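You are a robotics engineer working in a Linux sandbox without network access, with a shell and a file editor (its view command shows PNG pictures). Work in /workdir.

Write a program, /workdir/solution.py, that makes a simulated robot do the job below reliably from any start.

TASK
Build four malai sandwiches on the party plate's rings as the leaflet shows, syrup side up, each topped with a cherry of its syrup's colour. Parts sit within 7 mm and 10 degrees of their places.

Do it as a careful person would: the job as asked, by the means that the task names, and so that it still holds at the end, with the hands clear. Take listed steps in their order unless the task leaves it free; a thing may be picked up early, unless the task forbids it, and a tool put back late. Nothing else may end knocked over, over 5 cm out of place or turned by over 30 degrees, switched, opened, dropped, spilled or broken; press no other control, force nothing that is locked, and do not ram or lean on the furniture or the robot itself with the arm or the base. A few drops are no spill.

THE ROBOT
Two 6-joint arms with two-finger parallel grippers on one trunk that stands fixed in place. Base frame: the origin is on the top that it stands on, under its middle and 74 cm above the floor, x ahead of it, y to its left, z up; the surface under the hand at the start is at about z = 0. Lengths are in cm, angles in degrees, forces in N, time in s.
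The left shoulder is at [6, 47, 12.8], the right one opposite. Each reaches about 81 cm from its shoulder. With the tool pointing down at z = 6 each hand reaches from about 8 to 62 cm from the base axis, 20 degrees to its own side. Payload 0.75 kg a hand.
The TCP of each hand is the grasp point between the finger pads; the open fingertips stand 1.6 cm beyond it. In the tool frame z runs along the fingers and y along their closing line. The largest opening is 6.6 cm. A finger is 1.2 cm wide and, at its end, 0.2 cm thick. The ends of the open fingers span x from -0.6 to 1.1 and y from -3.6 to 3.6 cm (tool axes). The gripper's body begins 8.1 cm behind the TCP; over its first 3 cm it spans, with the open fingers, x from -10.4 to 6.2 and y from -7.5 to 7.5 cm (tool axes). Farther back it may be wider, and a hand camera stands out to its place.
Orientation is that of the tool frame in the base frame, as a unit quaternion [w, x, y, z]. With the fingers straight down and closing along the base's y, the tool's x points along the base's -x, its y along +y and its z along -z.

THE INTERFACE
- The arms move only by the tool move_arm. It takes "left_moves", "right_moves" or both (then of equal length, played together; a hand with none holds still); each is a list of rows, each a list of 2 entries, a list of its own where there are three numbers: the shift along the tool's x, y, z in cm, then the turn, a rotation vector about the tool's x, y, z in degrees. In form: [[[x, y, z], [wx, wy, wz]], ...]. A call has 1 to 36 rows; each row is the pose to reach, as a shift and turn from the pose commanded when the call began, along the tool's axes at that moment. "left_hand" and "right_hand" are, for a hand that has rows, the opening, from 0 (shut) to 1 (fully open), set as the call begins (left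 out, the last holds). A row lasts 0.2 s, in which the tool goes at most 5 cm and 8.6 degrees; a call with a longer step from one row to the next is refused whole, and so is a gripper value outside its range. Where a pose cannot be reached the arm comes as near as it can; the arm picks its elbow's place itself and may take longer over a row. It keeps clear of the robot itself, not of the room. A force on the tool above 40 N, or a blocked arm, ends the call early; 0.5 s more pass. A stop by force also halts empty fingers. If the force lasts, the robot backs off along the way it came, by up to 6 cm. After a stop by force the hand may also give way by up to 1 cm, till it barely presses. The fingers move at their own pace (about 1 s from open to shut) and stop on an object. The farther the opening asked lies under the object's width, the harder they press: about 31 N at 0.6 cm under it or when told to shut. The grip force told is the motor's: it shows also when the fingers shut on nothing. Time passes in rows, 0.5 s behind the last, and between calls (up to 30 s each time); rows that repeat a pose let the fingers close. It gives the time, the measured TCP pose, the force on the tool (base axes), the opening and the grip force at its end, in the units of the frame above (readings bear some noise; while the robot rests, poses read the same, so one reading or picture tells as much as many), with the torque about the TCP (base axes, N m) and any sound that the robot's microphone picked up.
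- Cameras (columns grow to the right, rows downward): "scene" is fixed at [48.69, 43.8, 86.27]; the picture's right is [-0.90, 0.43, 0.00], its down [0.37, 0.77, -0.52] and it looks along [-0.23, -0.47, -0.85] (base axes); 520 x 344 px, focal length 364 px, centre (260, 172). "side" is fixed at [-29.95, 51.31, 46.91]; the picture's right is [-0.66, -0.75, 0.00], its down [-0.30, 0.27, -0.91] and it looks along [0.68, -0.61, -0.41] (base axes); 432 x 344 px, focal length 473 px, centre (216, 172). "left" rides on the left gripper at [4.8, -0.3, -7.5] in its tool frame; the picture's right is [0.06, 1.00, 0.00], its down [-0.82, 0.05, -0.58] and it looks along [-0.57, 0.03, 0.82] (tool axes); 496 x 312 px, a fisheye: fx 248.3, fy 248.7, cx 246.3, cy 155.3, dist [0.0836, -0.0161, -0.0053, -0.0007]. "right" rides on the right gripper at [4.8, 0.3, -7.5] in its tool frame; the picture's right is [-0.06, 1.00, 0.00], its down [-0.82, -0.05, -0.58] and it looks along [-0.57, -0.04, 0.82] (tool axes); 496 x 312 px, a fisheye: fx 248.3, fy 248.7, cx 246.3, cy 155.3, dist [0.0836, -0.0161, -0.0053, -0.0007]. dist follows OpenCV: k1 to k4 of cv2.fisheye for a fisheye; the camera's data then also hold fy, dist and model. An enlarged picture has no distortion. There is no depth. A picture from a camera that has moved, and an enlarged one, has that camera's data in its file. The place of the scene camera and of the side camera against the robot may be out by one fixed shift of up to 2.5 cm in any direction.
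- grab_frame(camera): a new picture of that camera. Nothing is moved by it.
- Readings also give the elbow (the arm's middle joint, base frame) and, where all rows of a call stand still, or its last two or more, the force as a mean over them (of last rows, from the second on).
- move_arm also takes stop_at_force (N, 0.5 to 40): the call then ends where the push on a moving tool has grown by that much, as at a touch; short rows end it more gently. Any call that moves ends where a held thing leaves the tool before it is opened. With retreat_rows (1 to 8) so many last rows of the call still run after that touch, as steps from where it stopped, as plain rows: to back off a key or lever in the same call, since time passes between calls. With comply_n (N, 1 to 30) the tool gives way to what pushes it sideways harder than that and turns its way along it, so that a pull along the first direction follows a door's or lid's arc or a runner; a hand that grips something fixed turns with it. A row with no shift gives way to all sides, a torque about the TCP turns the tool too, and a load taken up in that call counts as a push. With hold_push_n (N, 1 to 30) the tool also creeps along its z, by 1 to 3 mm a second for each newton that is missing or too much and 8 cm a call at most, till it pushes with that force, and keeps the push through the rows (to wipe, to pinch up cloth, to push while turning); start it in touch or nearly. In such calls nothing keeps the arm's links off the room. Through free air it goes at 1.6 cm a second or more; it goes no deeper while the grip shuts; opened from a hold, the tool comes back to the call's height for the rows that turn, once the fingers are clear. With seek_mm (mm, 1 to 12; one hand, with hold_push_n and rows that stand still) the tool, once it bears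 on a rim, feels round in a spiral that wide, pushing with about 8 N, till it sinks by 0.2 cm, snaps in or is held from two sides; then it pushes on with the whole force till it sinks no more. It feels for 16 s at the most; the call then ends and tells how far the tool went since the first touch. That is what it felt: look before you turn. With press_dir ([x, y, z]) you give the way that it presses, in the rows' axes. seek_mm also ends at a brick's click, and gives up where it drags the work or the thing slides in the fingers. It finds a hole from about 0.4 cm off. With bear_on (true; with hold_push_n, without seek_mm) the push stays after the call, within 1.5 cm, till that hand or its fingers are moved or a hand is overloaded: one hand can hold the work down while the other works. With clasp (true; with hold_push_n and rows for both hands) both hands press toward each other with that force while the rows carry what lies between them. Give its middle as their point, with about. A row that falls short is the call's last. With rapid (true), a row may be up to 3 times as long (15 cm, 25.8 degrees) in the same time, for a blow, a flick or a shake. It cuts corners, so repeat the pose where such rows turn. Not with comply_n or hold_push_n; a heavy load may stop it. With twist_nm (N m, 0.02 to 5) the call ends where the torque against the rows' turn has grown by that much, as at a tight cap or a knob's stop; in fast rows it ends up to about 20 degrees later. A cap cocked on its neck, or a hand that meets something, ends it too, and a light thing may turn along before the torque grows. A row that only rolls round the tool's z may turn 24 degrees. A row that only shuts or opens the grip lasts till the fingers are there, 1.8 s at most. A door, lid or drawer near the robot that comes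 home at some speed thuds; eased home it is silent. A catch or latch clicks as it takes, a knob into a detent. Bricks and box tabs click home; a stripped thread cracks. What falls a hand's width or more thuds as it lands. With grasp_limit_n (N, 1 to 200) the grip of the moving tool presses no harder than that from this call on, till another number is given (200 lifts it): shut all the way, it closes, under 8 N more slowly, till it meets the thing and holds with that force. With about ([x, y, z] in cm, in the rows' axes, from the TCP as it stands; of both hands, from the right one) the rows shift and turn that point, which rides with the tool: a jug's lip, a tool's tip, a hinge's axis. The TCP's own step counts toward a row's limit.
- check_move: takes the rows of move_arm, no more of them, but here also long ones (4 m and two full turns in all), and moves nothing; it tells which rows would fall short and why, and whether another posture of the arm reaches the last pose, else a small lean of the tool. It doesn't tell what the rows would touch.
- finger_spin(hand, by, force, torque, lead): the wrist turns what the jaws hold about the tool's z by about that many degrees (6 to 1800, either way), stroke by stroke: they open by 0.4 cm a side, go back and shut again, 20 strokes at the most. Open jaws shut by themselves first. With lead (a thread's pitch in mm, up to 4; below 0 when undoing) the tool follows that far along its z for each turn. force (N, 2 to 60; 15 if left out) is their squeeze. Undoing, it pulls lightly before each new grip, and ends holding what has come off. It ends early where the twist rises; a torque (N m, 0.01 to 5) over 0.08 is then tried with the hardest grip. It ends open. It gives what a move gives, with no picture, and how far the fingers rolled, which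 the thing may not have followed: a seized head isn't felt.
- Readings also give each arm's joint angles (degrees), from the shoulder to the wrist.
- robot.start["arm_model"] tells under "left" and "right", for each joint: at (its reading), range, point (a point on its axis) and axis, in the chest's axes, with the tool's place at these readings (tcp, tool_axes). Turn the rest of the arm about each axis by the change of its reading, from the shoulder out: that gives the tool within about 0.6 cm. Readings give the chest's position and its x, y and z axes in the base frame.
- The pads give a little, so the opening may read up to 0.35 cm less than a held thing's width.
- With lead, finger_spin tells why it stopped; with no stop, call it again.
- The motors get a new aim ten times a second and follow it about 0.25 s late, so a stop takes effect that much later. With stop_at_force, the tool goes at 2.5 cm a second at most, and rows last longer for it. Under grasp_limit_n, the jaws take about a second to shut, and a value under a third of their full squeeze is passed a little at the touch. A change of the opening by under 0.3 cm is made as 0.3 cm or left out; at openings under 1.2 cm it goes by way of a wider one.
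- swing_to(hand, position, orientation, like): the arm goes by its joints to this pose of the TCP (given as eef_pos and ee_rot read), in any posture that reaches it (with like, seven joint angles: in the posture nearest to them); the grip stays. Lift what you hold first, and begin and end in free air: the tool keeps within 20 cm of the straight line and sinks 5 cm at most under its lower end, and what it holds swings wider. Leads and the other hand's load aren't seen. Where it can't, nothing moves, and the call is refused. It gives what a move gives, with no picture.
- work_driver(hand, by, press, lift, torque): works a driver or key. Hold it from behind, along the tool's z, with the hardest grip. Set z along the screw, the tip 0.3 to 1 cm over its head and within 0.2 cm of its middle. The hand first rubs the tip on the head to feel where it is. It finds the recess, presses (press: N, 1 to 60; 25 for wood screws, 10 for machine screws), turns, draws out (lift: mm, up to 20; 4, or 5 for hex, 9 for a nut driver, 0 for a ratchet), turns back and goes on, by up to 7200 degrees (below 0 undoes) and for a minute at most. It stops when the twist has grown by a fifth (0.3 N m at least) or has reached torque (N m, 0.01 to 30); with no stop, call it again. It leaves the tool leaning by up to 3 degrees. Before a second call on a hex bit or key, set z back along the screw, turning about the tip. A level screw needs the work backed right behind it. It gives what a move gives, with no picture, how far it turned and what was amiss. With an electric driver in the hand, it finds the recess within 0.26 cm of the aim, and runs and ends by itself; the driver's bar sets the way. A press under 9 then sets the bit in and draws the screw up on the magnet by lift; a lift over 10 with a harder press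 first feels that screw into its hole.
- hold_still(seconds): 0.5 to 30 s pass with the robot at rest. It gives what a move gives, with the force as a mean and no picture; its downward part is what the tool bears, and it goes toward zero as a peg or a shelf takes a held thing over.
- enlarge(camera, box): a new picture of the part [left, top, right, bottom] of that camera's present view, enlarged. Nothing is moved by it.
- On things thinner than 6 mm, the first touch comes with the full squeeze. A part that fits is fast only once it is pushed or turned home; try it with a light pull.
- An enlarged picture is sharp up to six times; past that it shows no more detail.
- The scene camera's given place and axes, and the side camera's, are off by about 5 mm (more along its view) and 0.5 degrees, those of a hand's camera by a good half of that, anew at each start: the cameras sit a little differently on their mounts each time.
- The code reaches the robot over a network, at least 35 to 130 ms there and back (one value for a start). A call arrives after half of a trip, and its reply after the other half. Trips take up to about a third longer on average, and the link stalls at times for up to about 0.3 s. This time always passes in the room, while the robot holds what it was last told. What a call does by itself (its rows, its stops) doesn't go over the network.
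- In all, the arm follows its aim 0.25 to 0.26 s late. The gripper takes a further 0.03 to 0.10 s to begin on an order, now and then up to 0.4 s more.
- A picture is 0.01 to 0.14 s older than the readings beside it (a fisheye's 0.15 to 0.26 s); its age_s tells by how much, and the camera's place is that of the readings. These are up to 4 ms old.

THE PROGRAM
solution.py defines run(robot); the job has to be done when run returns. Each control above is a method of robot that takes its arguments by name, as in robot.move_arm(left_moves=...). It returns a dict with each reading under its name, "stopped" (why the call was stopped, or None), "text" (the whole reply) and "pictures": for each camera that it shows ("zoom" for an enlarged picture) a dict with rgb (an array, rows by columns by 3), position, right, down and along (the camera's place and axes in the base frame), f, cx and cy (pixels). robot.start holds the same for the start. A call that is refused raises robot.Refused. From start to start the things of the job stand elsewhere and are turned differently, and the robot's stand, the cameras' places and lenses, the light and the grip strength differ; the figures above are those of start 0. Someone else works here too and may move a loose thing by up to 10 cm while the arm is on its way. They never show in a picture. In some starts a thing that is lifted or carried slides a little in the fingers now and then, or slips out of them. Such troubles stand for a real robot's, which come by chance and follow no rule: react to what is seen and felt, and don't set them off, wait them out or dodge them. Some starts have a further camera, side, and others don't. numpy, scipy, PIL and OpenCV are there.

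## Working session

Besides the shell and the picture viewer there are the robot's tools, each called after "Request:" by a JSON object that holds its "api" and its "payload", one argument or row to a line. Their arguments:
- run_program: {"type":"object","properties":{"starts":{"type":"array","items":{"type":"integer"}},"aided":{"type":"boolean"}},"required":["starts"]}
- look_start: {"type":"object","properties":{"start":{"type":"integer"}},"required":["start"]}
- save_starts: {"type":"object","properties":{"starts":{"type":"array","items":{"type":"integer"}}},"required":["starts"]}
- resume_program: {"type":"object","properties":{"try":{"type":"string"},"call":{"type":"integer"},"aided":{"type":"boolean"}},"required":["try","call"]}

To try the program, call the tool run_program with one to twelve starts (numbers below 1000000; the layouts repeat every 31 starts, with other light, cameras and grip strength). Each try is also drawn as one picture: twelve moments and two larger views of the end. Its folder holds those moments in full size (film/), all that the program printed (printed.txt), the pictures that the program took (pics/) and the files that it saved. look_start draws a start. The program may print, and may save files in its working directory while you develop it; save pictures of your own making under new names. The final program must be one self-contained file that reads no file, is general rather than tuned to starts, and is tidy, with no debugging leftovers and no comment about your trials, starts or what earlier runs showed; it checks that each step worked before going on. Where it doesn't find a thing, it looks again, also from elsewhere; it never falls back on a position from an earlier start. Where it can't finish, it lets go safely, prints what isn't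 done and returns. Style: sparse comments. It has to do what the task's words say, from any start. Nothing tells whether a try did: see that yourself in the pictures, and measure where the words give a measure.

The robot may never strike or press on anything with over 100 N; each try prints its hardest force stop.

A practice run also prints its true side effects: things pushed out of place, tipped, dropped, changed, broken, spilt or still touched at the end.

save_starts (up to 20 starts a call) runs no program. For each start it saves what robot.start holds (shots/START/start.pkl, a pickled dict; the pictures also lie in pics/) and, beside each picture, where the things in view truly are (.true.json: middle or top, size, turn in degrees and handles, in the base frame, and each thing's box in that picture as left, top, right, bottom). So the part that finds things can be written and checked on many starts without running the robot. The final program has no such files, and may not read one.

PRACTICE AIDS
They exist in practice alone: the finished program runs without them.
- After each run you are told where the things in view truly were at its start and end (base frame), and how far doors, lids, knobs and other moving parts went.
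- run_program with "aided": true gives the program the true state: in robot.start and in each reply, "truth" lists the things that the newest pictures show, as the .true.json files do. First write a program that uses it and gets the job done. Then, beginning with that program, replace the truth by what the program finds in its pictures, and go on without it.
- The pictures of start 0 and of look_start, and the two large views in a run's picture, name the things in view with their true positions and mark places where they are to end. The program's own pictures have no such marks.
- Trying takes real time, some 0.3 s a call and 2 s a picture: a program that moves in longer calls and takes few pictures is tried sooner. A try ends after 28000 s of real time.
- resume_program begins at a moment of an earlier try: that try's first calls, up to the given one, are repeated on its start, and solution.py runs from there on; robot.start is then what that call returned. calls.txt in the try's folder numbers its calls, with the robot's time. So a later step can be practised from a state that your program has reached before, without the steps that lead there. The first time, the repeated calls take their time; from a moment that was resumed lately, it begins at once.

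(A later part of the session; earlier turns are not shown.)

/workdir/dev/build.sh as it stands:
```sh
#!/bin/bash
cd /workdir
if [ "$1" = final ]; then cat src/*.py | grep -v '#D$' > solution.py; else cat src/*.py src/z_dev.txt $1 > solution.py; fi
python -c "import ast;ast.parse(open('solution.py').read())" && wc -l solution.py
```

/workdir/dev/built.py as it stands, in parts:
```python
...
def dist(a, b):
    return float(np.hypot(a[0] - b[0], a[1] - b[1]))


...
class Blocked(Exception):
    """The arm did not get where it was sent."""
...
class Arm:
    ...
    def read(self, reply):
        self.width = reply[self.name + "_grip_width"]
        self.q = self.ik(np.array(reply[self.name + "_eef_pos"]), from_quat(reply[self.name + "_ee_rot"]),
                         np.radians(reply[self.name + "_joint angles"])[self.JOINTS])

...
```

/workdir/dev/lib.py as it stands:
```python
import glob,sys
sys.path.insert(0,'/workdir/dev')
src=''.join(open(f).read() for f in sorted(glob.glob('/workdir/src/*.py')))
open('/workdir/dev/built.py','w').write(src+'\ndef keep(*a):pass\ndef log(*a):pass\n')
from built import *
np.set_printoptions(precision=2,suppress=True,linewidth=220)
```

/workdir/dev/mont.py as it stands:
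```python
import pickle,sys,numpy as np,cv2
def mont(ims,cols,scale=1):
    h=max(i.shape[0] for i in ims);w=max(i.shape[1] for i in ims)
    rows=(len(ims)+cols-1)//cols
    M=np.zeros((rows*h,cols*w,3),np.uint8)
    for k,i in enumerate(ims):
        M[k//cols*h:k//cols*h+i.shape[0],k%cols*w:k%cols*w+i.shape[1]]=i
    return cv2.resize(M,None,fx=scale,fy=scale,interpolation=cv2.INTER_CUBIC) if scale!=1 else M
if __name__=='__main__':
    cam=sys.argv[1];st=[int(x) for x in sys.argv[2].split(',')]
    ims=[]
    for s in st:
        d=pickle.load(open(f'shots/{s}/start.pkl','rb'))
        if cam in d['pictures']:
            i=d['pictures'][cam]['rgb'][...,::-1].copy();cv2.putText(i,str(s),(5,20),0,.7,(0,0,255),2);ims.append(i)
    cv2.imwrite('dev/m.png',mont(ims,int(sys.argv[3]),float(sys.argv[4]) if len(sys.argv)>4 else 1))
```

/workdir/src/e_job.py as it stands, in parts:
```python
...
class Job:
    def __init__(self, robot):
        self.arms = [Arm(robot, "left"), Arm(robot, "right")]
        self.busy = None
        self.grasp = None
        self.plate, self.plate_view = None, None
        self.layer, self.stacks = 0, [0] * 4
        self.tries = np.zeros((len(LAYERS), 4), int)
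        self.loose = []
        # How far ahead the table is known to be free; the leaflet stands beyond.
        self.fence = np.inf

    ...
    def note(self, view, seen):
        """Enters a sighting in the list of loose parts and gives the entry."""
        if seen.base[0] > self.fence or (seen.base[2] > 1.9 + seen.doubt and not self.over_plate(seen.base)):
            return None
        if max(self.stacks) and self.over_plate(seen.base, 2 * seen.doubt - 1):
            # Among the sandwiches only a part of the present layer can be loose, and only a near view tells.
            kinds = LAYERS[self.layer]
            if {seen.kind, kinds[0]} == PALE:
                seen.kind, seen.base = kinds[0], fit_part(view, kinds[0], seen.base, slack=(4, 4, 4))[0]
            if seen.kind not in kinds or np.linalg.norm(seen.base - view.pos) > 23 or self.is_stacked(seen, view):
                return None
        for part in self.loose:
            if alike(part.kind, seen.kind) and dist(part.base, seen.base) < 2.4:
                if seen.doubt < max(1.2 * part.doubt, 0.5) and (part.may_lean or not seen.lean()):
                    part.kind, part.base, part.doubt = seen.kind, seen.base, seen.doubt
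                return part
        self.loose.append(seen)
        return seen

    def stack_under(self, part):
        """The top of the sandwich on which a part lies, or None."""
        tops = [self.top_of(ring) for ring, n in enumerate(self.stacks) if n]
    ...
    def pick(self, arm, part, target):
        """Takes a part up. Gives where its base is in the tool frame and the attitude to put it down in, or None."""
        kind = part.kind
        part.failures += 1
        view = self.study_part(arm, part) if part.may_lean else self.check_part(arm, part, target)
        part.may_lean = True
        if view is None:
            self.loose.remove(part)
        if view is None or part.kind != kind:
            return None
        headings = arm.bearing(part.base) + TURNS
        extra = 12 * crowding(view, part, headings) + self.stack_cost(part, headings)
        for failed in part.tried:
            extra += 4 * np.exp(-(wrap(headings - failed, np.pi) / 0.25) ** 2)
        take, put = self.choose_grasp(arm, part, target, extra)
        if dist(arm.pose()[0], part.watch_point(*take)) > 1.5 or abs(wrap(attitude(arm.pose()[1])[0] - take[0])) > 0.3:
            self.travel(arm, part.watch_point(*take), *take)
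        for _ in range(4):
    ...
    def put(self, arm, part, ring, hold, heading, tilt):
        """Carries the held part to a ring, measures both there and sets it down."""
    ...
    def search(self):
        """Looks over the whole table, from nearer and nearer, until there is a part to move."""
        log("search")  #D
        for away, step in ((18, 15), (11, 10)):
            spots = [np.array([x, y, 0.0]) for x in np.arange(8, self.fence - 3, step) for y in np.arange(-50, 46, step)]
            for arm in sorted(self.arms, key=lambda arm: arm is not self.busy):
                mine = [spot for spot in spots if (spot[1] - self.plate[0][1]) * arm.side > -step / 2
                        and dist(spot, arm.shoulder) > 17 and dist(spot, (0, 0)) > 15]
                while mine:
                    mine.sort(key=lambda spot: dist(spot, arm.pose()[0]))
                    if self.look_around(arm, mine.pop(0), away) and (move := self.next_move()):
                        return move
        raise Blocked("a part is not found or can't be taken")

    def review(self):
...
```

```bash
cd /workdir; cat src/z_dev.txt; echo ------; cat dev/drop.txt; echo -----; cat dev/sum.py; echo ----; cat dev/l3.py; echo ----; cat dev/track.py; echo ---; cat dev/views.py
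```

```text
import pickle, traceback
np.set_printoptions(precision=2, suppress=True, linewidth=200)
LOG, KEPT, MOVES, LAST, TRUTH, FORCES = [], [], [], [None], [None], [0]
AB = {'red syrup round': 'red', 'green syrup round': 'green', 'malai cheese disc': 'cheese', 'small white bread round': 'bread', 'red candied cherry': 'red cherry', 'green candied cherry': 'green cherry', 'party plate': 'plate'}
def log(*a):
    LOG.append('[%d] ' % len(KEPT) + ' '.join(str(x) for x in a))
def keep(arm, view):
    KEPT.append((arm.name, arm.width, arm.pose(), view, TRUTH[0]))
def truth_error(kind, base, plate=None, place=None):
    if not TRUTH[0]: return ''
    T = [(AB.get(t['name']), np.array(t['centre']), t) for t in TRUTH[0]]
    c = min((c for k, c, _ in T if k == kind), key=lambda c: np.linalg.norm(c - base), default=None)
    if c is None or dist(c, base) > 3: return 'T?'
    c = c - UP * HEIGHT[kind] / 2
    P = [(c0, t) for k, c0, t in T if k == 'plate']
    if plate is None or not P: return 'Tabs %s' % (base - c)
    c = c - P[0][0] * [1, 1, 0]
    out = 'Trel %s' % (base - plate[0] - c)
    if place is not None:
        rings = np.c_[RINGS, [0] * 4] @ rotm(UP * np.radians(P[0][1]['yaw'])).T
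        out += ' TRUE off %s plate %s %s' % (min((c - r for r in rings), key=lambda d: dist(d, [0, 0])), P[0][0][:2], P[0][1]['yaw'])
    return out
class Proxy:
    def __init__(s, r): s.r, s.start, s.Refused = r, r.start, r.Refused
    def __getattr__(s, n):
        def f(**k):
            reply = getattr(s.r, n)(**k)
            if n == 'grab_frame': TRUTH[0] = reply.get('truth')
            if n == 'move_arm':
                LAST[0] = reply
                for a in ('left', 'right'):
                    if a + '_moves' in k:
                        if reply[a + '_grip_force'] > 5.5: log('   FORCE', a, reply[a + '_grip_force'], reply[a + '_grip_width'], k.get(a + '_hand'))
                        FORCES.append(reply[a + '_grip_force'])
                if 'sound' in reply['text'].lower() or 'heard' in reply['text'].lower(): log('   SOUND', [l for l in reply['text'].split('\n') if 'sound' in l.lower() or 'heard' in l.lower()])
            return reply
        return f
_run = run
def run(robot):
    try:
        _run(Proxy(robot))
    except Exception:
        log(traceback.format_exc()); print(traceback.format_exc()[-400:])
    open('log.txt', 'w').write('\n'.join(LOG) + '\n')
    pickle.dump([dict(arm=n, width=w, pose=p, pos=v.pos, R=v.R, f=v.f, c=v.c, k=v.k, truth=t, jpg=cv2.imencode('.png', v.rgb.astype(np.uint8))[1]) for n, w, p, v, t in KEPT], open('views.pkl', 'wb'))
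    pickle.dump(MOVES, open('moves.pkl', 'wb'))
    print('views', len(KEPT), 'moves', sum('MOVE' in l for l in LOG), 'blocked', sum('blocked' in l for l in LOG), 'grip', max(FORCES), LOG[-1][:60], 't', LAST[0] and LAST[0]['clock'])
------


# stress test: drop parts on purpose on the way
_put, RNG, DROPPED = Job.put, np.random.default_rng(), set()
def put(self, arm, part, ring, hold, heading, tilt):
    key = (self.layer, ring)
    if key in DROPPED or RNG.random() > DROP_P[self.layer]:
        DROPPED.add(key)
        return _put(self, arm, part, ring, hold, heading, tilt)
    DROPPED.add(key)
    R = tool_axes(heading, tilt)
    height = self.carry_height(part.base, self.top_of(ring))
    self.rise(arm, height - (R @ hold)[2])
    path = arm.path(np.r_[self.top_of(ring)[:2], height] - R @ hold, heading, tilt, 1.0)
    k = RNG.integers(len(path) // 6, len(path) * 5 // 6)
    def goto(q):
        p, A, _ = arm.fk(q + arm.state[:6]); p = p + np.r_[arm.shift, arm.state[6]]
        arm.go(p, *attitude(A)); return p
    p = goto(path[k])
    arm.grip(opening_for(part.kind) - .3)
    arm.look()
    T = min((t for t in TRUTH[0] if AB.get(t['name']) == part.kind), key=lambda t: dist(t['centre'], p), default=None)
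    log('DROP', part.kind, 'at', p, 'rel plate', (p - self.plate[0])[:2], self.stacks, T and (T['centre'], T['tilt']))
    goto(path[min(k + 2, len(path) - 1)])
    raise Blocked('test drop')
Job.put = put
DROP_P = [.5, .5, .5, .5]
-----
# summary of runs: events, and true errors of the accepted placements
import sys,re,glob,numpy as np
W=int(sys.argv[2]) if len(sys.argv)>2 else 140
for d in sorted(glob.glob('/workdir/runs/'+sys.argv[1]+'_*')):
    L=open(d+'/log.txt').read().split('\n')
    ev=[l[:W] for l in L if re.search(r'!!|blocked|SOUND|DROP|study|Error|no plate|search',l)]
    last={};est={}
    for l in L:
        m=re.search(r'check (red cherry|green cherry|\w+) (\d) \[(.*?)\]',l)
        if m:
            k=('cherry' if 'cherry' in m[1] else 'syrup' if m[1] in('red','green') else m[1],m[2])
            est[k]=np.hypot(*map(float,m[3].split()[:2]))
            t=re.search(r'TRUE off \[(.*?)\]',l)
            if t:last[k]=np.hypot(*map(float,t[1].split()[:2]))
    f=lambda D:' '.join('%.2f'%max([v for k,v in D.items() if k[0]==n],default=-1) for n in('syrup','cheese','bread','cherry'))
    P=[l for l in L if ' parts ' in l]
    print('==',d.split('/')[-1],'parts',P and P[0].split()[2],'moves',sum('MOVE' in l for l in L),'noplate',sum('plate False' in l for l in L),'true',f(last),'est',f(est),[l for l in L if l][-1][:40])
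    for l in ev[:int(sys.argv[3]) if len(sys.argv)>3 else 6]:print('    ',l)
----
# on-plate sightings: ghosts and real strays, over all views near the plate
from views import *
import re
AB={'red syrup round':'red','green syrup round':'green','malai cheese disc':'cheese','small white bread round':'bread','red candied cherry':'red cherry','green candied cherry':'green cherry'}
class A:pass
for run in sys.argv[1:]:
    V=views(run);ng=nr=nm=nv=0
    for i,v in enumerate(V):
        if not v or not v.truth or v.width<6.4:continue
        P=[t for t in v.truth if t['name']=='party plate']
        if not P or dist(v.pose[0],P[0]['centre'])>14:continue
        c0=np.r_[P[0]['centre'][:2],0];R0=rotm(UP*wrap(np.radians(P[0]['yaw']),np.pi/2))
        fit=fit_plate(v,c0,R0,(24,12,6,3,2))
        if not fit:continue
        J=Job.__new__(Job);J.plate=fit[:2];J.fence=50;J.loose=[]
        T=[(AB[t['name']],np.array(t['centre'])-c0+fit[0]) for t in v.truth if t['name'] in AB and dist(t['centre'],c0)<11]
        J.stacks=[0]*4;used=[]
        for r in range(4):
            for l in range(3):
                m=[j for j,(k,c) in enumerate(T) if k==LAYERS[l][r] and np.linalg.norm(c-UP*HEIGHT[k]/2-J.place_of(r,l))<.6]
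                if not m:break
                J.stacks[r]+=1;used+=m
        J.layer=min(J.stacks)
        if J.layer not in(1,2) or max(J.stacks)>J.layer+1:continue
        stray=[(k,c) for j,(k,c) in enumerate(T) if j not in used]
        arm=A();arm.pose=lambda:v.pose;nv+=1
        seen=[p for p in J.list_parts(arm,v,set(LAYERS[J.layer])) if J.over_plate(p.base)]
        for p in seen:
            if any(dist(c,p.base)<1.5 for k,c in stray):nr+=1
            else:ng+=1;print(' ghost',run,i,p.kind,p.base-fit[0],'%.0f'%np.degrees(p.lean()),J.stacks)
        miss=[(k,c-fit[0]) for k,c in stray if not any(dist(c,p.base)<1.5 for p in seen)]
        if miss and len(stray)==1:nm+=1;print(' miss',run,i,miss)
    print(run,'views',nv,'real',nr,'ghost',ng,'miss',nm)
----
# when did placed parts move (truth relative to the plate)
from views import *
AB={'red syrup round':'red','green syrup round':'green','malai cheese disc':'cheese','small white bread round':'bread','red candied cherry':'red cherry','green candied cherry':'green cherry'}
for run in sys.argv[1:]:
    last={}
    for i,d in enumerate(pickle.load(open(f'runs/{run}/views.pkl','rb')),1):
        T=d['truth'] or []
        P=[t for t in T if t['name']=='party plate']
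        if not P:continue
        c=np.array(P[0]['centre']);R=rotm(UP*wrap(np.radians(P[0]['yaw']),np.pi/2))
        for t in T:
            if AB.get(t['name']) in('red','green') and t['centre'][2]<1.2:
                x=((np.array(t['centre'])-c)@R)[:2];r=np.argmin(np.linalg.norm(RINGS-x,axis=1));e=x-RINGS[r]
                if np.linalg.norm(x)>12:continue
                if r in last and dist(e,last[r][0])>.3:print(run,'ring',r,'moved between',last[r][1],i,last[r][0],e)
                last[r]=e,i
---
from lib import *
from mont import mont
import pickle
def views(run):
    out=[]
    for d in pickle.load(open(f'/workdir/runs/{run}/views.pkl','rb')):
        v=View.__new__(View);v.rgb=cv2.imdecode(d['jpg'],1).astype(np.float32);v.pos,v.R,v.f,v.c,v.k=d['pos'],d['R'],d['f'],d['c'],d['k']
        v.free=np.ones(v.rgb.shape[:2],np.float32);v.arm=d['arm'];v.width=d['width'];v.pose=d["pose"];v.truth=d.get("truth")
        if v.pose is not None:v.hide_fingers(*v.pose,v.width)
        out.append(v)
    return [None]+out
if __name__=='__main__':
    V=views(sys.argv[1]);ims=[]
    for i in sys.argv[2].split(','):
        im=V[int(i)].rgb.astype(np.uint8)[...,::-1].copy();cv2.putText(im,i,(3,300),0,.6,(0,255,255),2);ims.append(im)
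    cv2.imwrite('/workdir/dev/m.png',mont(ims,int(sys.argv[3]) if len(sys.argv)>3 else 3,float(sys.argv[4]) if len(sys.argv)>4 else 1))
```

```bash
cd /workdir; python - <<'E'
p='src/e_job.py';s=open(p).read()
s=s.replace("""        self.loose = []
        # How far""","""        self.loose, self.refuted = [], []
        # How far""")
s=s.replace("""                return part
        self.loose.append(seen)
        return seen
""","""                return part
        if sum(dist(seen.base, spot) < 2 for spot in self.refuted) > 1:
            return None
        self.loose.append(seen)
        return seen
""")
s=s.replace("""        if view is None:
            self.loose.remove(part)
""","""        if view is None:
            self.loose.remove(part)
            self.refuted.append(part.base)
""")
s=s.replace("""                self.loose.remove(part)
                self.put(arm""","""                self.loose.remove(part)
                self.refuted.clear()
                self.put(arm""")
s=s.replace("""                        return move
        raise Blocked("a part is not found""","""                        return move
            self.refuted.clear()
        raise Blocked("a part is not found""")
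open(p,'w').write(s)
E
dev/build.sh
```

```text
1268 solution.py
```

Request:
{"api": "run_program", "payload": {
  "starts": [10,23,12,21,6,7,8,9],
  "aided": true
}}

```text
start 10: the program ran to its end; ended at 572 s after 359 calls; force stops 0; side effects: none; picture: runs/017_start10/film.png
truly, at the start (base frame, cm): party plate middle [30.6, -7.7, 0.9], turned -92.0 degrees; red syrup round middle [25.7, 28.8, 1.0], turned -90.0 degrees; malai cheese disc middle [25.7, -42.8, 0.9], turned -90.0 degrees; small white bread round middle [42.7, 28.8, 1.0], turned -90.0 degrees; red candied cherry middle [29.2, 13.2, 1.2], turned -90.0 degrees; green syrup round middle [34.2, 28.8, 1.0], turned -90.0 degrees; malai cheese disc middle [34.2, -42.8, 0.9], turned -90.0 degrees; small white bread round middle [42.7, 20.2, 1.0], turned -90.0 degrees; green candied cherry middle [38.2, 13.2, 1.2], turned -90.0 degrees; red syrup round middle [34.2, 20.2, 1.0], turned -90.0 degrees; malai cheese disc middle [34.2, -34.2, 0.9], turned -90.0 degrees; small white bread round middle [42.7, -42.8, 1.0], turned -90.0 degrees; red candied cherry middle [38.2, -27.2, 1.2], turned -90.0 degrees; green syrup round middle [25.7, 20.2, 1.0], turned -90.0 degrees; malai cheese disc middle [3.8, -29.2, 0.5], turned 38.0 degrees; small white bread round middle [42.7, -34.2, 1.0], turned -90.0 degrees
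truly, at the end (base frame, cm): party plate middle [30.6, -7.7, 0.9], turned -91.0 degrees; red syrup round middle [35.3, -3.0, 1.1], turned -107.0 degrees; malai cheese disc middle [25.7, -12.3, 2.1], turned -41.0 degrees; small white bread round middle [26.0, -3.0, 3.1], turned -106.0 degrees; red candied cherry middle [35.4, -3.1, 4.5], turned -104.0 degrees; green syrup round middle [35.1, -12.4, 1.1], turned -157.0 degrees; malai cheese disc middle [35.1, -12.6, 2.1], turned -49.0 degrees; small white bread round middle [35.4, -3.3, 3.1], turned -98.0 degrees; green candied cherry middle [26.1, -3.0, 4.5], turned -116.0 degrees; red syrup round middle [25.7, -12.2, 1.1], turned -130.0 degrees; malai cheese disc middle [35.4, -3.2, 2.1], turned -58.0 degrees; small white bread round middle [25.9, -12.2, 3.1], turned -31.0 degrees; red candied cherry middle [25.8, -12.4, 4.5], turned -61.0 degrees; green syrup round middle [26.1, -2.9, 1.1], turned -104.0 degrees; malai cheese disc middle [26.0, -2.9, 2.1], turned 17.0 degrees; small white bread round middle [35.2, -12.4, 3.1], turned -40.0 degrees
views 106 moves 17 blocked 0 grip 11.2 [106] END [4, 4, 4, 4] t 572.4

start 23: the program ran to its end; ended at 563 s after 360 calls; force stops 0; side effects: none; picture: runs/017_start23/film.png
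truly, at the start (base frame, cm): party plate middle [33.4, -6.6, 0.9], turned -87.0 degrees; red syrup round middle [25.9, 27.9, 1.0], turned -89.0 degrees; malai cheese disc middle [25.7, -35.3, 0.9], turned 125.0 degrees; small white bread round middle [42.9, 28.3, 1.0], turned -89.0 degrees; red candied cherry middle [29.8, 12.4, 1.2], turned -89.0 degrees; green syrup round middle [34.4, 28.1, 1.0], turned -89.0 degrees; malai cheese disc middle [34.4, -44.2, 0.9], turned -92.0 degrees; small white bread round middle [43.1, 19.7, 1.0], turned -89.0 degrees; green candied cherry middle [38.8, 12.6, 1.2], turned -89.0 degrees; red syrup round middle [34.6, 19.5, 1.0], turned -89.0 degrees; malai cheese disc middle [34.7, -35.6, 0.9], turned -92.0 degrees; small white bread round middle [42.9, -44.5, 1.0], turned -92.0 degrees; red candied cherry middle [38.9, -28.7, 1.2], turned -92.0 degrees; green syrup round middle [26.1, 19.3, 1.0], turned -89.0 degrees; malai cheese disc middle [6.3, -28.2, 0.5], turned 35.0 degrees; small white bread round middle [43.2, -35.9, 1.0], turned -92.0 degrees
truly, at the end (base frame, cm): party plate middle [33.1, -6.8, 0.9], turned -87.0 degrees; red syrup round middle [37.6, -1.7, 1.1], turned -108.0 degrees; malai cheese disc middle [28.7, -11.8, 2.1], turned 151.0 degrees; small white bread round middle [28.2, -2.4, 3.1], turned -116.0 degrees; red candied cherry middle [37.4, -1.7, 4.5], turned -85.0 degrees; green syrup round middle [38.0, -10.9, 1.1], turned -81.0 degrees; malai cheese disc middle [38.0, -11.3, 2.1], turned -51.0 degrees; small white bread round middle [37.6, -1.9, 3.1], turned -90.0 degrees; green candied cherry middle [28.1, -2.2, 4.5], turned -109.0 degrees; red syrup round middle [28.7, -11.5, 1.1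], turned -94.0 degrees; malai cheese disc middle [37.5, -1.9, 2.1], turned -59.0 degrees; small white bread round middle [28.8, -11.7, 3.1], turned -34.0 degrees; red candied cherry middle [28.7, -11.6, 4.5], turned -64.0 degrees; green syrup round middle [28.1, -2.2, 1.1], turned -111.0 degrees; small white bread round middle [38.2, -11.2, 3.1], turned -46.0 degrees; green candied cherry middle [38.0, -11.2, 4.5], turned -87.0 degrees
views 106 moves 17 blocked 0 grip 9.1 [106] END [4, 4, 4, 4] t 562.6

start 12: the program ran to its end; ended at 588 s after 361 calls; force stops 0; side effects: none; picture: runs/017_start12/film.png
truly, at the start (base frame, cm): party plate middle [33.1, -8.5, 0.9], turned -86.0 degrees; red syrup round middle [26.5, 27.4, 1.0], turned -89.0 degrees; malai cheese disc middle [7.5, -31.4, 0.5], turned 132.0 degrees; small white bread round middle [43.5, 27.9, 1.0], turned -89.0 degrees; red candied cherry middle [30.4, 11.9, 1.2], turned -89.0 degrees; green syrup round middle [35.0, 27.6, 1.0], turned -89.0 degrees; malai cheese disc middle [34.7, -43.9, 0.9], turned -91.0 degrees; small white bread round middle [43.7, 19.3, 1.0], turned -89.0 degrees; green candied cherry middle [39.4, 12.2, 1.2], turned -89.0 degrees; red syrup round middle [35.2, 19.1, 1.0], turned -89.0 degrees; malai cheese disc middle [34.8, -35.3, 0.9], turned -91.0 degrees; small white bread round middle [43.2, -44.1, 1.0], turned -91.0 degrees; red candied cherry middle [39.0, -28.4, 1.2], turned -91.0 degrees; green syrup round middle [26.7, 18.8, 1.0], turned -89.0 degrees; malai cheese disc middle [24.9, -28.2, 0.9], turned 91.0 degrees; small white bread round middle [43.3, -35.5, 1.0], turned -91.0 degrees
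truly, at the end (base frame, cm): party plate middle [33.1, -8.5, 0.9], turned -86.0 degrees; red syrup round middle [37.3, -3.4, 1.1], turned -104.0 degrees; malai cheese disc middle [28.1, -4.1, 2.1], turned 116.0 degrees; small white bread round middle [28.1, -4.2, 3.1], turned -103.0 degrees; red candied cherry middle [37.4, -3.5, 4.5], turned -82.0 degrees; green syrup round middle [38.0, -12.9, 1.1], turned -77.0 degrees; malai cheese disc middle [38.0, -12.9, 2.1], turned -70.0 degrees; small white bread round middle [37.4, -3.5, 3.1], turned -91.0 degrees; green candied cherry middle [28.0, -4.0, 4.5], turned -109.0 degrees; red syrup round middle [28.6, -13.3, 1.1], turned -80.0 degrees; malai cheese disc middle [37.4, -3.4, 2.1], turned -69.0 degrees; small white bread round middle [28.8, -13.5, 3.1], turned -35.0 degrees; red candied cherry middle [28.7, -13.6, 4.5], turned -69.0 degrees; green syrup round middle [28.0, -4.0, 1.1], turned -106.0 degrees; malai cheese disc middle [28.7, -13.5, 2.1], turned 27.0 degrees; small white bread round middle [38.1, -12.9, 3.1], turned -46.0 degrees
views 104 moves 17 blocked 0 grip 4.3 [104] END [4, 4, 4, 4] t 588.1

start 21: the program ran to its end; ended at 534 s after 353 calls; force stops 0; side effects: none; picture: runs/017_start21/film.png
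truly, at the start (base frame, cm): party plate middle [26.1, -1.5, 0.9], turned -90.0 degrees; red syrup round middle [21.4, 33.7, 1.0], turned -92.0 degrees; malai cheese disc middle [20.8, -35.3, 0.9], turned -91.0 degrees; small white bread round middle [38.4, 33.1, 1.0], turned -92.0 degrees; red candied cherry middle [24.3, 18.0, 1.2], turned -92.0 degrees; green syrup round middle [29.9, 33.4, 1.0], turned -92.0 degrees; malai cheese disc middle [29.3, -35.4, 0.9], turned -91.0 degrees; small white bread round middle [38.1, 24.5, 1.0], turned -92.0 degrees; green candied cherry middle [33.3, 17.7, 1.2], turned -92.0 degrees; red syrup round middle [29.6, 24.8, 1.0], turned -92.0 degrees; malai cheese disc middle [29.4, -26.8, 0.9], turned -91.0 degrees; small white bread round middle [37.8, -35.5, 1.0], turned -91.0 degrees; red candied cherry middle [33.5, -19.9, 1.2], turned -91.0 degrees; green syrup round middle [21.1, 25.1, 1.0], turned -92.0 degrees; malai cheese disc middle [7.2, -24.7, 0.5], turned 129.0 degrees; small white bread round middle [37.9, -26.9, 1.0], turned -91.0 degrees
truly, at the end (base frame, cm): party plate middle [26.1, -1.5, 0.9], turned -90.0 degrees; red syrup round middle [21.3, -6.2, 1.1], turned -112.0 degrees; malai cheese disc middle [21.4, -6.2, 2.1], turned -95.0 degrees; small white bread round middle [21.5, 3.1, 3.1], turned -105.0 degrees; red candied cherry middle [30.8, 3.3, 4.5], turned -100.0 degrees; green syrup round middle [30.6, -6.1, 1.1], turned -128.0 degrees; malai cheese disc middle [30.8, -6.2, 2.1], turned -59.0 degrees; small white bread round middle [30.8, 3.2, 3.1], turned -98.0 degrees; green candied cherry middle [21.3, 3.3, 4.5], turned -121.0 degrees; red syrup round middle [30.8, 3.4, 1.1], turned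 -110.0 degrees; malai cheese disc middle [30.7, 3.3, 2.1], turned -68.0 degrees; small white bread round middle [21.6, -6.1, 3.1], turned -21.0 degrees; red candied cherry middle [21.5, -6.2, 4.5], turned -71.0 degrees; green syrup round middle [21.4, 3.3, 1.1], turned -107.0 degrees; malai cheese disc middle [21.3, 3.2, 2.1], turned 114.0 degrees; small white bread round middle [31.0, -6.0, 3.1], turned -89.0 degrees
views 100 moves 16 blocked 0 grip 11.5 [100] END [4, 4, 4, 4] t 533.9

start 6: the program ran to its end; ended at 558 s after 346 calls; force stops 0; side effects: none; picture: runs/017_start6/film.png
truly, at the start (base frame, cm): party plate middle [30.0, -8.2, 0.9], turned -89.0 degrees; red syrup round middle [25.7, 28.8, 1.0], turned -90.0 degrees; malai cheese disc middle [25.7, -42.8, 0.9], turned -90.0 degrees; small white bread round middle [42.7, 28.8, 1.0], turned -90.0 degrees; red candied cherry middle [29.2, 13.2, 1.2], turned -90.0 degrees; green syrup round middle [34.2, 28.8, 1.0], turned -90.0 degrees; malai cheese disc middle [34.2, -42.8, 0.9], turned -90.0 degrees; small white bread round middle [42.7, 20.2, 1.0], turned -90.0 degrees; green candied cherry middle [38.2, 13.2, 1.2], turned -90.0 degrees; red syrup round middle [34.2, 20.2, 1.0], turned -90.0 degrees; malai cheese disc middle [34.2, -34.2, 0.9], turned -90.0 degrees; small white bread round middle [42.7, -42.8, 1.0], turned -90.0 degrees; red candied cherry middle [38.2, -27.2, 1.2], turned -90.0 degrees; green syrup round middle [25.7, 20.2, 1.0], turned -90.0 degrees; malai cheese disc middle [15.9, -32.3, 0.5], turned 52.0 degrees; small white bread round middle [42.7, -34.2, 1.0], turned -90.0 degrees
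truly, at the end (base frame, cm): party plate middle [29.9, -8.3, 0.9], turned -89.0 degrees; red syrup round middle [34.4, -3.4, 1.1], turned -108.0 degrees; malai cheese disc middle [25.2, -13.1, 2.1], turned -42.0 degrees; small white bread round middle [25.2, -3.7, 3.1], turned -103.0 degrees; red candied cherry middle [34.4, -3.4, 4.5], turned -105.0 degrees; green syrup round middle [34.5, -12.8, 1.1], turned -86.0 degrees; malai cheese disc middle [34.5, -3.6, 2.1], turned -52.0 degrees; small white bread round middle [34.6, -3.6, 3.1], turned -89.0 degrees; green candied cherry middle [25.0, -3.6, 4.5], turned -123.0 degrees; red syrup round middle [25.1, -12.9, 1.1], turned -98.0 degrees; malai cheese disc middle [34.5, -13.0, 2.1], turned -65.0 degrees; small white bread round middle [25.4, -12.9, 3.1], turned -32.0 degrees; red candied cherry middle [25.1, -13.0, 4.5], turned -61.0 degrees; green syrup round middle [25.0, -3.5, 1.1], turned -111.0 degrees; malai cheese disc middle [25.2, -3.6, 2.1], turned 73.0 degrees; small white bread round middle [34.8, -12.7, 3.1], turned -39.0 degrees
views 100 moves 16 blocked 0 grip 4.8 [100] END [4, 4, 4, 4] t 558.3

start 7: the program ran to its end; ended at 612 s after 400 calls; force stops 0; side effects: none; picture: runs/017_start7/film.png
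truly, at the start (base frame, cm): party plate middle [31.7, -7.6, 0.9], turned -100.0 degrees; red syrup round middle [22.9, 27.7, 1.0], turned -79.0 degrees; malai cheese disc middle [17.5, -26.8, 0.5], turned -90.0 degrees; small white bread round middle [39.5, 31.1, 1.0], turned -79.0 degrees; red candied cherry middle [29.4, 13.1, 1.2], turned -79.0 degrees; green syrup round middle [31.2, 29.4, 1.0], turned -79.0 degrees; malai cheese disc middle [34.2, -42.8, 0.9], turned -90.0 degrees; small white bread round middle [41.2, 22.6, 1.0], turned -79.0 degrees; green candied cherry middle [38.2, 14.9, 1.2], turned -79.0 degrees; red syrup round middle [32.9, 20.9, 1.0], turned -79.0 degrees; malai cheese disc middle [34.2, -34.2, 0.9], turned -90.0 degrees; small white bread round middle [42.7, -42.8, 1.0], turned -90.0 degrees; red candied cherry middle [38.2, -27.2, 1.2], turned -90.0 degrees; green syrup round middle [24.6, 19.3, 1.0], turned -79.0 degrees; malai cheese disc middle [25.7, -34.2, 0.9], turned -90.0 degrees; small white bread round middle [42.7, -34.2, 1.0], turned -90.0 degrees
truly, at the end (base frame, cm): party plate middle [31.7, -7.6, 0.9], turned -100.0 degrees; red syrup round middle [37.0, -3.8, 1.1], turned -89.0 degrees; malai cheese disc middle [27.9, -2.1, 2.1], turned -37.0 degrees; small white bread round middle [28.0, -2.2, 3.1], turned -121.0 degrees; red candied cherry middle [37.1, -3.7, 4.5], turned -76.0 degrees; green syrup round middle [27.8, -2.0, 1.1], turned -110.0 degrees; malai cheese disc middle [37.2, -3.8, 2.1], turned -45.0 degrees; small white bread round middle [37.2, -3.9, 3.1], turned -103.0 degrees; green candied cherry middle [27.8, -2.0, 4.5], turned -99.0 degrees; red syrup round middle [25.6, -10.6, 1.1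], turned -101.0 degrees; malai cheese disc middle [34.8, -12.6, 2.1], turned -66.0 degrees; small white bread round middle [26.3, -11.5, 3.1], turned -38.0 degrees; red candied cherry middle [26.3, -11.4, 4.5], turned -60.0 degrees; green syrup round middle [34.9, -12.4, 1.1], turned -54.0 degrees; malai cheese disc middle [26.4, -11.5, 2.1], turned -40.0 degrees; small white bread round middle [35.4, -12.8, 3.1], turned -37.0 degrees
views 113 moves 18 blocked 2 grip 14.5 [113] END [4, 4, 4, 4] t 611.8

start 8: the program ran to its end; ended at 555 s after 346 calls; force stops 0; side effects: none; picture: runs/017_start8/film.png
truly, at the start (base frame, cm): party plate middle [31.3, 0.5, 0.9], turned -94.0 degrees; red syrup round middle [26.9, 36.0, 1.0], turned -90.0 degrees; malai cheese disc middle [11.2, -23.3, 0.5], turned 58.0 degrees; small white bread round middle [43.9, 35.9, 1.0], turned -90.0 degrees; red candied cherry middle [30.3, 20.3, 1.2], turned -90.0 degrees; green syrup round middle [35.4, 35.9, 1.0], turned -90.0 degrees; malai cheese disc middle [33.8, -39.5, 0.9], turned -94.0 degrees; small white bread round middle [43.8, 27.3, 1.0], turned -90.0 degrees; green candied cherry middle [39.3, 20.3, 1.2], turned -90.0 degrees; red syrup round middle [35.3, 27.3, 1.0], turned -90.0 degrees; malai cheese disc middle [34.3, -30.9, 0.9], turned -94.0 degrees; small white bread round middle [42.2, -40.1, 1.0], turned -94.0 degrees; red candied cherry middle [38.7, -24.2, 1.2], turned -94.0 degrees; green syrup round middle [26.8, 27.4, 1.0], turned -90.0 degrees; malai cheese disc middle [25.8, -35.6, 0.9], turned 101.0 degrees; small white bread round middle [42.8, -31.5, 1.0], turned -94.0 degrees
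truly, at the end (base frame, cm): party plate middle [31.3, 0.5, 0.9], turned -94.0 degrees; red syrup round middle [26.1, -3.8, 1.1], turned -131.0 degrees; malai cheese disc middle [26.9, 5.5, 2.1], turned 48.0 degrees; small white bread round middle [26.9, 5.3, 3.1], turned -153.0 degrees; red candied cherry middle [36.3, 5.0, 4.5], turned -102.0 degrees; green syrup round middle [35.5, -4.4, 1.1], turned -134.0 degrees; malai cheese disc middle [35.6, -4.6, 2.1], turned -53.0 degrees; small white bread round middle [36.3, 4.9, 3.1], turned -97.0 degrees; green candied cherry middle [27.0, 5.4, 4.5], turned -115.0 degrees; red syrup round middle [36.3, 5.0, 1.1], turned -121.0 degrees; malai cheese disc middle [36.3, 4.8, 2.1], turned -64.0 degrees; small white bread round middle [26.3, -3.8, 3.1], turned -35.0 degrees; red candied cherry middle [26.2, -3.9, 4.5], turned -73.0 degrees; green syrup round middle [26.9, 5.6, 1.1], turned -111.0 degrees; malai cheese disc middle [26.3, -3.9, 2.1], turned 135.0 degrees; small white bread round middle [35.8, -4.4, 3.1], turned -61.0 degrees
views 100 moves 16 blocked 0 grip 10.9 [100] END [4, 4, 4, 4] t 555.1

start 9: the program ran to its end; ended at 593 s after 373 calls; force stops 0; side effects: none; picture: runs/017_start9/film.png
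truly, at the start (base frame, cm): party plate middle [30.7, -8.4, 0.9], turned -98.0 degrees; red syrup round middle [26.2, 27.0, 1.0], turned -90.0 degrees; malai cheese disc middle [14.7, -30.6, 0.5], turned 0.0 degrees; small white bread round middle [43.2, 27.1, 1.0], turned -90.0 degrees; red candied cherry middle [29.8, 11.4, 1.2], turned -90.0 degrees; green syrup round middle [34.7, 27.1, 1.0], turned -90.0 degrees; malai cheese disc middle [34.2, -42.8, 0.9], turned -90.0 degrees; small white bread round middle [43.3, 18.5, 1.0], turned -90.0 degrees; green candied cherry middle [38.8, 11.5, 1.2], turned -90.0 degrees; red syrup round middle [34.8, 18.5, 1.0], turned -90.0 degrees; malai cheese disc middle [34.2, -34.2, 0.9], turned -90.0 degrees; small white bread round middle [42.7, -42.8, 1.0], turned -90.0 degrees; red candied cherry middle [38.2, -27.2, 1.2], turned -90.0 degrees; green syrup round middle [26.3, 18.4, 1.0], turned -90.0 degrees; malai cheese disc middle [25.9, -37.7, 0.9], turned -45.0 degrees; small white bread round middle [42.7, -34.2, 1.0], turned -90.0 degrees
truly, at the end (base frame, cm): party plate middle [30.7, -8.4, 0.9], turned -98.0 degrees; red syrup round middle [35.8, -4.1, 1.1], turned -105.0 degrees; malai cheese disc middle [26.7, -3.1, 2.1], turned 2.0 degrees; small white bread round middle [26.7, -3.2, 3.1], turned -109.0 degrees; red candied cherry middle [35.9, -4.4, 4.5], turned -87.0 degrees; green syrup round middle [34.6, -13.9, 1.1], turned -51.0 degrees; malai cheese disc middle [36.0, -4.5, 2.1], turned -44.0 degrees; small white bread round middle [36.1, -4.5, 3.1], turned -152.0 degrees; green candied cherry middle [26.6, -3.1, 4.5], turned -111.0 degrees; red syrup round middle [25.2, -12.2, 1.1],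 turned -91.0 degrees; malai cheese disc middle [34.7, -13.8, 2.1], turned -65.0 degrees; small white bread round middle [25.5, -12.3, 3.1], turned -32.0 degrees; red candied cherry middle [25.4, -12.5, 4.5], turned -66.0 degrees; green syrup round middle [26.7, -3.0, 1.1], turned -108.0 degrees; malai cheese disc middle [25.4, -12.5, 2.1], turned -10.0 degrees; small white bread round middle [34.9, -13.7, 3.1], turned -46.0 degrees
views 109 moves 18 blocked 0 grip 10.2 [109] END [4, 4, 4, 4] t 592.5
```

```bash
cd /workdir; python dev/sum.py 017 200 10; grep -h FORCE runs/017_*/log.txt | head -30; python dev/track.py $(ls runs | grep ^017_)
```

```text
== 017_start10 parts 16 moves 17 noplate 0 true 0.23 0.17 0.22 0.14 est 0.13 0.20 0.22 0.16 [106] END [4, 4, 4, 4]
     [31]   study 3 red [33.76 28.9   0.27] n [-0.01  0.01  1.  ] [np.float64(0.94)] Tabs [ 0.46  0.01 -0.13]
== 017_start12 parts 16 moves 17 noplate 0 true 0.26 0.13 0.06 0.16 est 0.17 0.16 0.12 0.17 [104] END [4, 4, 4, 4]
== 017_start21 parts 16 moves 16 noplate 0 true 0.22 0.14 0.28 0.14 est 0.24 0.18 0.28 0.20 [100] END [4, 4, 4, 4]
== 017_start23 parts 16 moves 17 noplate 0 true 0.35 0.16 0.17 0.22 est 0.27 0.23 0.17 0.20 [106] END [4, 4, 4, 4]
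     [79]   study 3 bread [35.83 23.21  0.02] n [-0.05  0.02  1.  ] [np.float64(0.57), np.float64(0.9)] Tabs [ 0.9   0.12 -0.38]
== 017_start6 parts 16 moves 16 noplate 0 true 0.25 0.20 0.25 0.20 est 0.21 0.24 0.24 0.21 [100] END [4, 4, 4, 4]
== 017_start7 parts 16 moves 18 noplate 0 true 0.24 0.12 0.26 0.18 est 0.16 0.16 0.31 0.21 [113] END [4, 4, 4, 4]
     [50]    !! clock: 268.8
     [50] blocked ped in row 8 (right hand): the held thing left the tool; the commanded pose is now the measured one 
     [59]   study 3 cheese [ 26.12 -28.03   0.85] n [-0.28 -0.08  0.96] [np.float64(0.81), np.float64(0.44)] Tabs [-0.1   0.13 -0.12]
     [61]    !! clock: 332.0
     [61] blocked ped in row 5 (right hand): the held thing left the tool; the commanded pose is now the measured one 
     [66]   study 3 cheese [ 25.63 -10.49   1.41] n [0. 0. 1.] [np.float64(0.96)] Tabs [-0.07  0.11 -0.24]
== 017_start8 parts 16 moves 16 noplate 0 true 0.20 0.10 0.22 0.14 est 0.18 0.15 0.17 0.16 [100] END [4, 4, 4, 4]
== 017_start9 parts 16 moves 18 noplate 0 true 0.37 0.21 0.20 0.11 est 0.25 0.18 0.26 0.17 [109] END [4, 4, 4, 4]
     [78]   study 3 bread [45.06 26.63  0.2 ] n [-0.07  0.03  1.  ] [np.float64(0.58), np.float64(0.86)] Tabs [ 0.42  0.05 -0.2 ]
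[22]    FORCE left 8.6 4.81 0.0
[32]    FORCE left 5.8 4.86 0.0
[40]    FORCE left 8.6 4.88 0.0
[72]    FORCE right 11.2 4.77 0.0
[76]    FORCE right 10.4 5.11 0.0
[22]    FORCE left 11.5 4.74 0.0
[30]    FORCE left 9.1 4.71 0.0
[74]    FORCE right 8.8 4.74 0.0
[66]    FORCE right 7.3 4.78 0.0
[70]    FORCE right 8.2 4.8 0.0
[80]    FORCE left 9.1 4.98 0.0
[22]    FORCE left 9.6 4.43 0.0
[26]    FORCE left 11.4 4.72 0.0
[30]    FORCE left 10.3 4.91 0.0
[50]    FORCE right 14.5 0.0 0.0
[75]    FORCE right 7.0 4.51 0.0
[22]    FORCE left 10.9 4.86 0.0
[26]    FORCE left 6.9 4.86 0.0
[30]    FORCE left 9.7 4.77 0.0
[34]    FORCE left 7.6 4.85 0.0
[70]    FORCE left 9.4 4.83 0.0
[39]    FORCE left 10.2 4.82 0.0
[67]    FORCE left 9.0 4.82 0.0
017_start7 ring 3 moved between 61 62 [-0.09  0.2 ] [-0.8   0.78]
017_start7 ring 1 moved between 80 81 [-0.04  0.14] [-0.72  0.53]
```

```bash
cd /workdir; ls runs | tr '\n' ' '; echo; ls runs/017_start7; grep -il -E "dent|squash|spoil|crush" runs/*/*.txt | head; sed -n '/^\[46\]/,/^\[84\]/p' runs/017_start7/log.txt | cut -c1-230
```

```text
003_start15 004_start0 005_start10 005_start17 005_start2 006_start31 006_start34 006_start36 006_start38 006_start41 006_start44 006_start47 006_start50 006_start52 006_start55 006_start58 006_start61 007_start16 008_start0 009_start0 009_start31 010_start0 011_start1 011_start13 011_start16 011_start28 011_start30 012_start62 013_start62 014_start30 015_start0 015_start1 015_start13 015_start16 015_start25 015_start28 016_start2 016_start3 016_start4 016_start5 017_start10 017_start12 017_start21 017_start23 017_start6 017_start7 017_start8 017_start9 
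calls.txt
film
film.png
log.txt
moves.pkl
pics
printed.txt
solution.py
views.pkl
[46]   low [10.74  3.  ] [64.06  3.  ] crowd 0.01 [ 17.3  -26.63   0.1 ] [-0.07  0.11 -0.15] 1.00 Tabs [-0.2   0.17  0.05]
[46]   grip [0.07 0.12 0.1 ] 4.86 4.3
[47]   carry slid [-0.08 -0.02  0.19] 0.70 plate True Trel [-0.04  0.01 -0.13]
[47]   down [64.06] [ 0.05  0.06 -0.04] 4.86
[48]   check cheese 2 [-0.09 -0.11  0.  ] 0.92 bread Trel [-0.03 -0.02  0.01] TRUE off [ 0.01 -0.04  1.65] plate [31.7 -7.6] -100.0
[48] MOVE right cheese [ 25.58 -34.14   0.44] to 3 True
[50]   low [33.15 10.  ] [60.54 10.  ] crowd 0.00 [ 25.57 -34.16   0.41] [-0.    0.05 -0.05] 1.00 Tabs [-0.13  0.04 -0.04]
[50]   grip [ 0.02 -0.09  0.05] 4.86 4.2
[50]    !! clock: 268.8
left_eef_pos: [25.82, 33.97, 14.45]
left_ee_rot: [0.002, 0.163, 0.987, -0.006]
left_contact_force: [0.3, -0.7, -0.1]
left_wrist_torque: [0.03, -0.01, 0.0]
left_grip_width: 6.59
left_grip_force: 0.1
left_joint angles: [32.9, -21.0, 0.0, 127.5, 0.6, 73.1, 13.9]
left_elbow: [1.61, 49.78, 42.89]
right_eef_pos: [25.94, -22.73, 5.36]
right_ee_rot: [0.088, -0.401, 0.911, 0.026]
right_contact_force: [1.2, 2.9, 0
[50] blocked ped in row 8 (right hand): the held thing left the tool; the commanded pose is now the measured one 
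[50]    FORCE right 14.5 0.0 0.0
[50]    go right [ 25.75 -22.96   8.26] left [-0.04 -0.11 -0.59] 
[51]   around [ 25.75 -25.11   0.  ] [('cheese', 25.8, -28.2, 1.4, 0)]
[52]   around [ 26.16 -11.32   1.66] []
[52] MOVE right cheese [ 34.18 -34.21   0.4 ] to 1 True
[54]   low [24.52 10.  ] [49.14 10.  ] crowd 0.00 [ 34.07 -34.21   0.38] [-0.03 -0.03  0.05] 1.00 Tabs [-0.13 -0.01 -0.07]
[54]   grip [ 0.08 -0.01  0.15] 4.91 4.0
[55]   carry slid [-0.08 -0.03  0.11] 0.73 plate True Trel [ 0.14  0.03 -0.18]
[55]   down [49.14] [-0.01 -0.06 -0.06] 4.91
[56]   check cheese 1 [-0.17 -0.03  0.  ] 0.89 cheese Trel [-0.11 -0.11  0.02] TRUE off [-0.11  0.04  1.65] plate [31.7 -7.6] -100.0
[56] MOVE right cheese [ 25.78 -28.23   1.37] to 3 True
[59]   study 3 cheese [ 26.12 -28.03   0.85] n [-0.28 -0.08  0.96] [np.float64(0.81), np.float64(0.44)] Tabs [-0.1   0.13 -0.12]
[60]   low [38.33 10.  ] [60.54 -5.  ] crowd 0.09 [ 26.   -28.09   1.05] [-0.12 -0.06  0.2 ] 1.00 Tabs [-0.1   0.11  0.1 ]
[60]   grip [-0.   -0.01  0.07] 4.83 4.7
[61]   carry slid [ 0.12 -0.    0.9 ] 0.56 plate True Trel [-0.11 -0.09 -0.31]
[61]    !! clock: 332.0
left_eef_pos: [25.83, 33.98, 14.5]
left_ee_rot: [0.003, 0.163, 0.987, -0.006]
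left_contact_force: [0.4, -1.1, 0.1]
left_wrist_torque: [-0.01, -0.03, -0.02]
left_grip_width: 6.59
left_grip_force: 0.0
left_joint angles: [32.9, -21.1, 0.0, 127.5, 0.6, 73.1, 13.9]
left_elbow: [1.61, 49.78, 42.89]
right_eef_pos: [26.53, -10.62, 4.11]
right_ee_rot: [-0.027, -0.51, 0.859, -0.034]
right_contact_force: [0.2, 1.2,
[61] blocked ped in row 5 (right hand): the held thing left the tool; the commanded pose is now the measured one 
[61]    go right [ 26.4  -10.76   7.08] left [-0.15 -0.19 -0.55] 
[61]    go right [ 26.55 -10.57   8.1 ] left [-0.19 -0.1  -0.63] 
[62]   around [ 26.44 -14.07   0.  ] [('cheese', 25.7, -10.5, 1.4, 0)]
[63]   around [ 26.22 -11.37   1.68] [('cheese', 25.6, -10.5, 1.4, 0)]
[63] MOVE right cheese [ 25.62 -10.49   1.4 ] to 3 True
[66]   study 3 cheese [ 25.63 -10.49   1.41] n [0. 0. 1.] [np.float64(0.96)] Tabs [-0.07  0.11 -0.24]
[67]   low [41.75 10.  ] [60.54 10.  ] crowd 1.23 [ 25.5  -10.66   1.67] [-0.13 -0.17  0.26] 1.00 Tabs [-0.2  -0.06  0.02]
[67]   grip [-0.03  0.08  0.16] 4.86 5.1
[68]   carry slid [-0.06 -0.01  0.08] 0.75 plate True Trel [-0.08  0.02  0.02]
[68]   down [60.54] [-0.08  0.04 -0.02] 4.86
[69]   check cheese 3 [ 0.02 -0.13  0.  ] 0.76 cheese Trel [-0.07 -0.08  0.01] TRUE off [0.04 0.01 1.65] plate [31.7 -7.6] -100.0
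[70]   check cheese 0 [-0.04 -0.01 -0.  ] 0.94 cheese Trel [-0.04 -0.06  0.01] TRUE off [ 0.06 -0.01  1.65] plate [31.7 -7.6] -100.0
[71]   check cheese 1 [-0.16 -0.03  0.  ] 0.89 cheese Trel [-0.12 -0.12  0.03] TRUE off [-0.11  0.04  1.65] plate [31.7 -7.6] -100.0
[72]   check cheese 2 [-0.09 -0.11 -0.  ] 0.92 bread Trel [-0.04 -0.02  0.02] TRUE off [ 0.01 -0.04  1.65] plate [31.7 -7.6] -100.0
[73]   check cheese 3 [ 0.02 -0.14  0.  ] 0.79 cheese Trel [-0.06 -0.08  0.03] TRUE off [0.04 0.01 1.65] plate [31.7 -7.6] -100.0
[73] MOVE right bread [ 42.55 -42.87   0.53] to 3 True
[75]   low [ 1.4 15. ] [60.48 15.  ] crowd 0.00 [ 42.53 -42.87   0.37] [-0.05  0.03 -0.01] 0.92 Tabs [-0.17 -0.07 -0.03]
[75]    FORCE right 7.0 4.51 0.0
[75]   grip [0.07 0.14 0.16] 4.48 4.5
[76]   carry slid [ 0.39  0.01 -0.16] 0.72 plate True Trel [-0.06 -0.04  0.02]
[76]   down [60.48] [ 0.05  0.13 -0.01] 4.51
[77]   check bread 3 [ 0.01 -0.08  0.  ] 0.82 bread Trel [-0.08  0.08  0.05] TRUE off [ 0.04 -0.09  2.5 ] plate [31.7 -7.6] -100.0
[77] MOVE right bread [ 42.67 -34.14   0.25] to 1 True
[79]   low [-0.69 15.  ] [49.07 15.  ] crowd 0.00 [ 42.58 -34.24   0.26] [ 0.11 -0.01 -0.13] 0.94 Tabs [-0.12 -0.04 -0.14]
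[79]   grip [-0.07 -0.12  0.05] 4.48 4.0
[80]   carry slid [ 0.17  0.02 -0.24] 0.72 plate True Trel [-0.11 -0.15  0.05]
[80]   down [49.07] [-0.07  0.05 -0.08] 4.51
[81]   check bread 1 [-0.05  0.3   0.  ] 0.95 bread Trel [0.   0.01 0.06] TRUE off [-0.11  0.24  2.5 ] plate [31.7 -7.6] -100.0
[81] MOVE left bread [39.42 31.21  0.39] to 2 True
[83]   low [-25.28  10.  ] [-66.  10.] crowd 0.00 [39.47 31.2   0.31] [-0.04  0.03  0.08] 0.95 Tabs [-0.03  0.1  -0.09]
[83]   grip [-0.11 -0.14  0.18] 4.78 2.4
[84]   carry slid [ 0.06  0.01 -0.11] 0.69 plate True Trel [-0.03  0.08  0.03]
```

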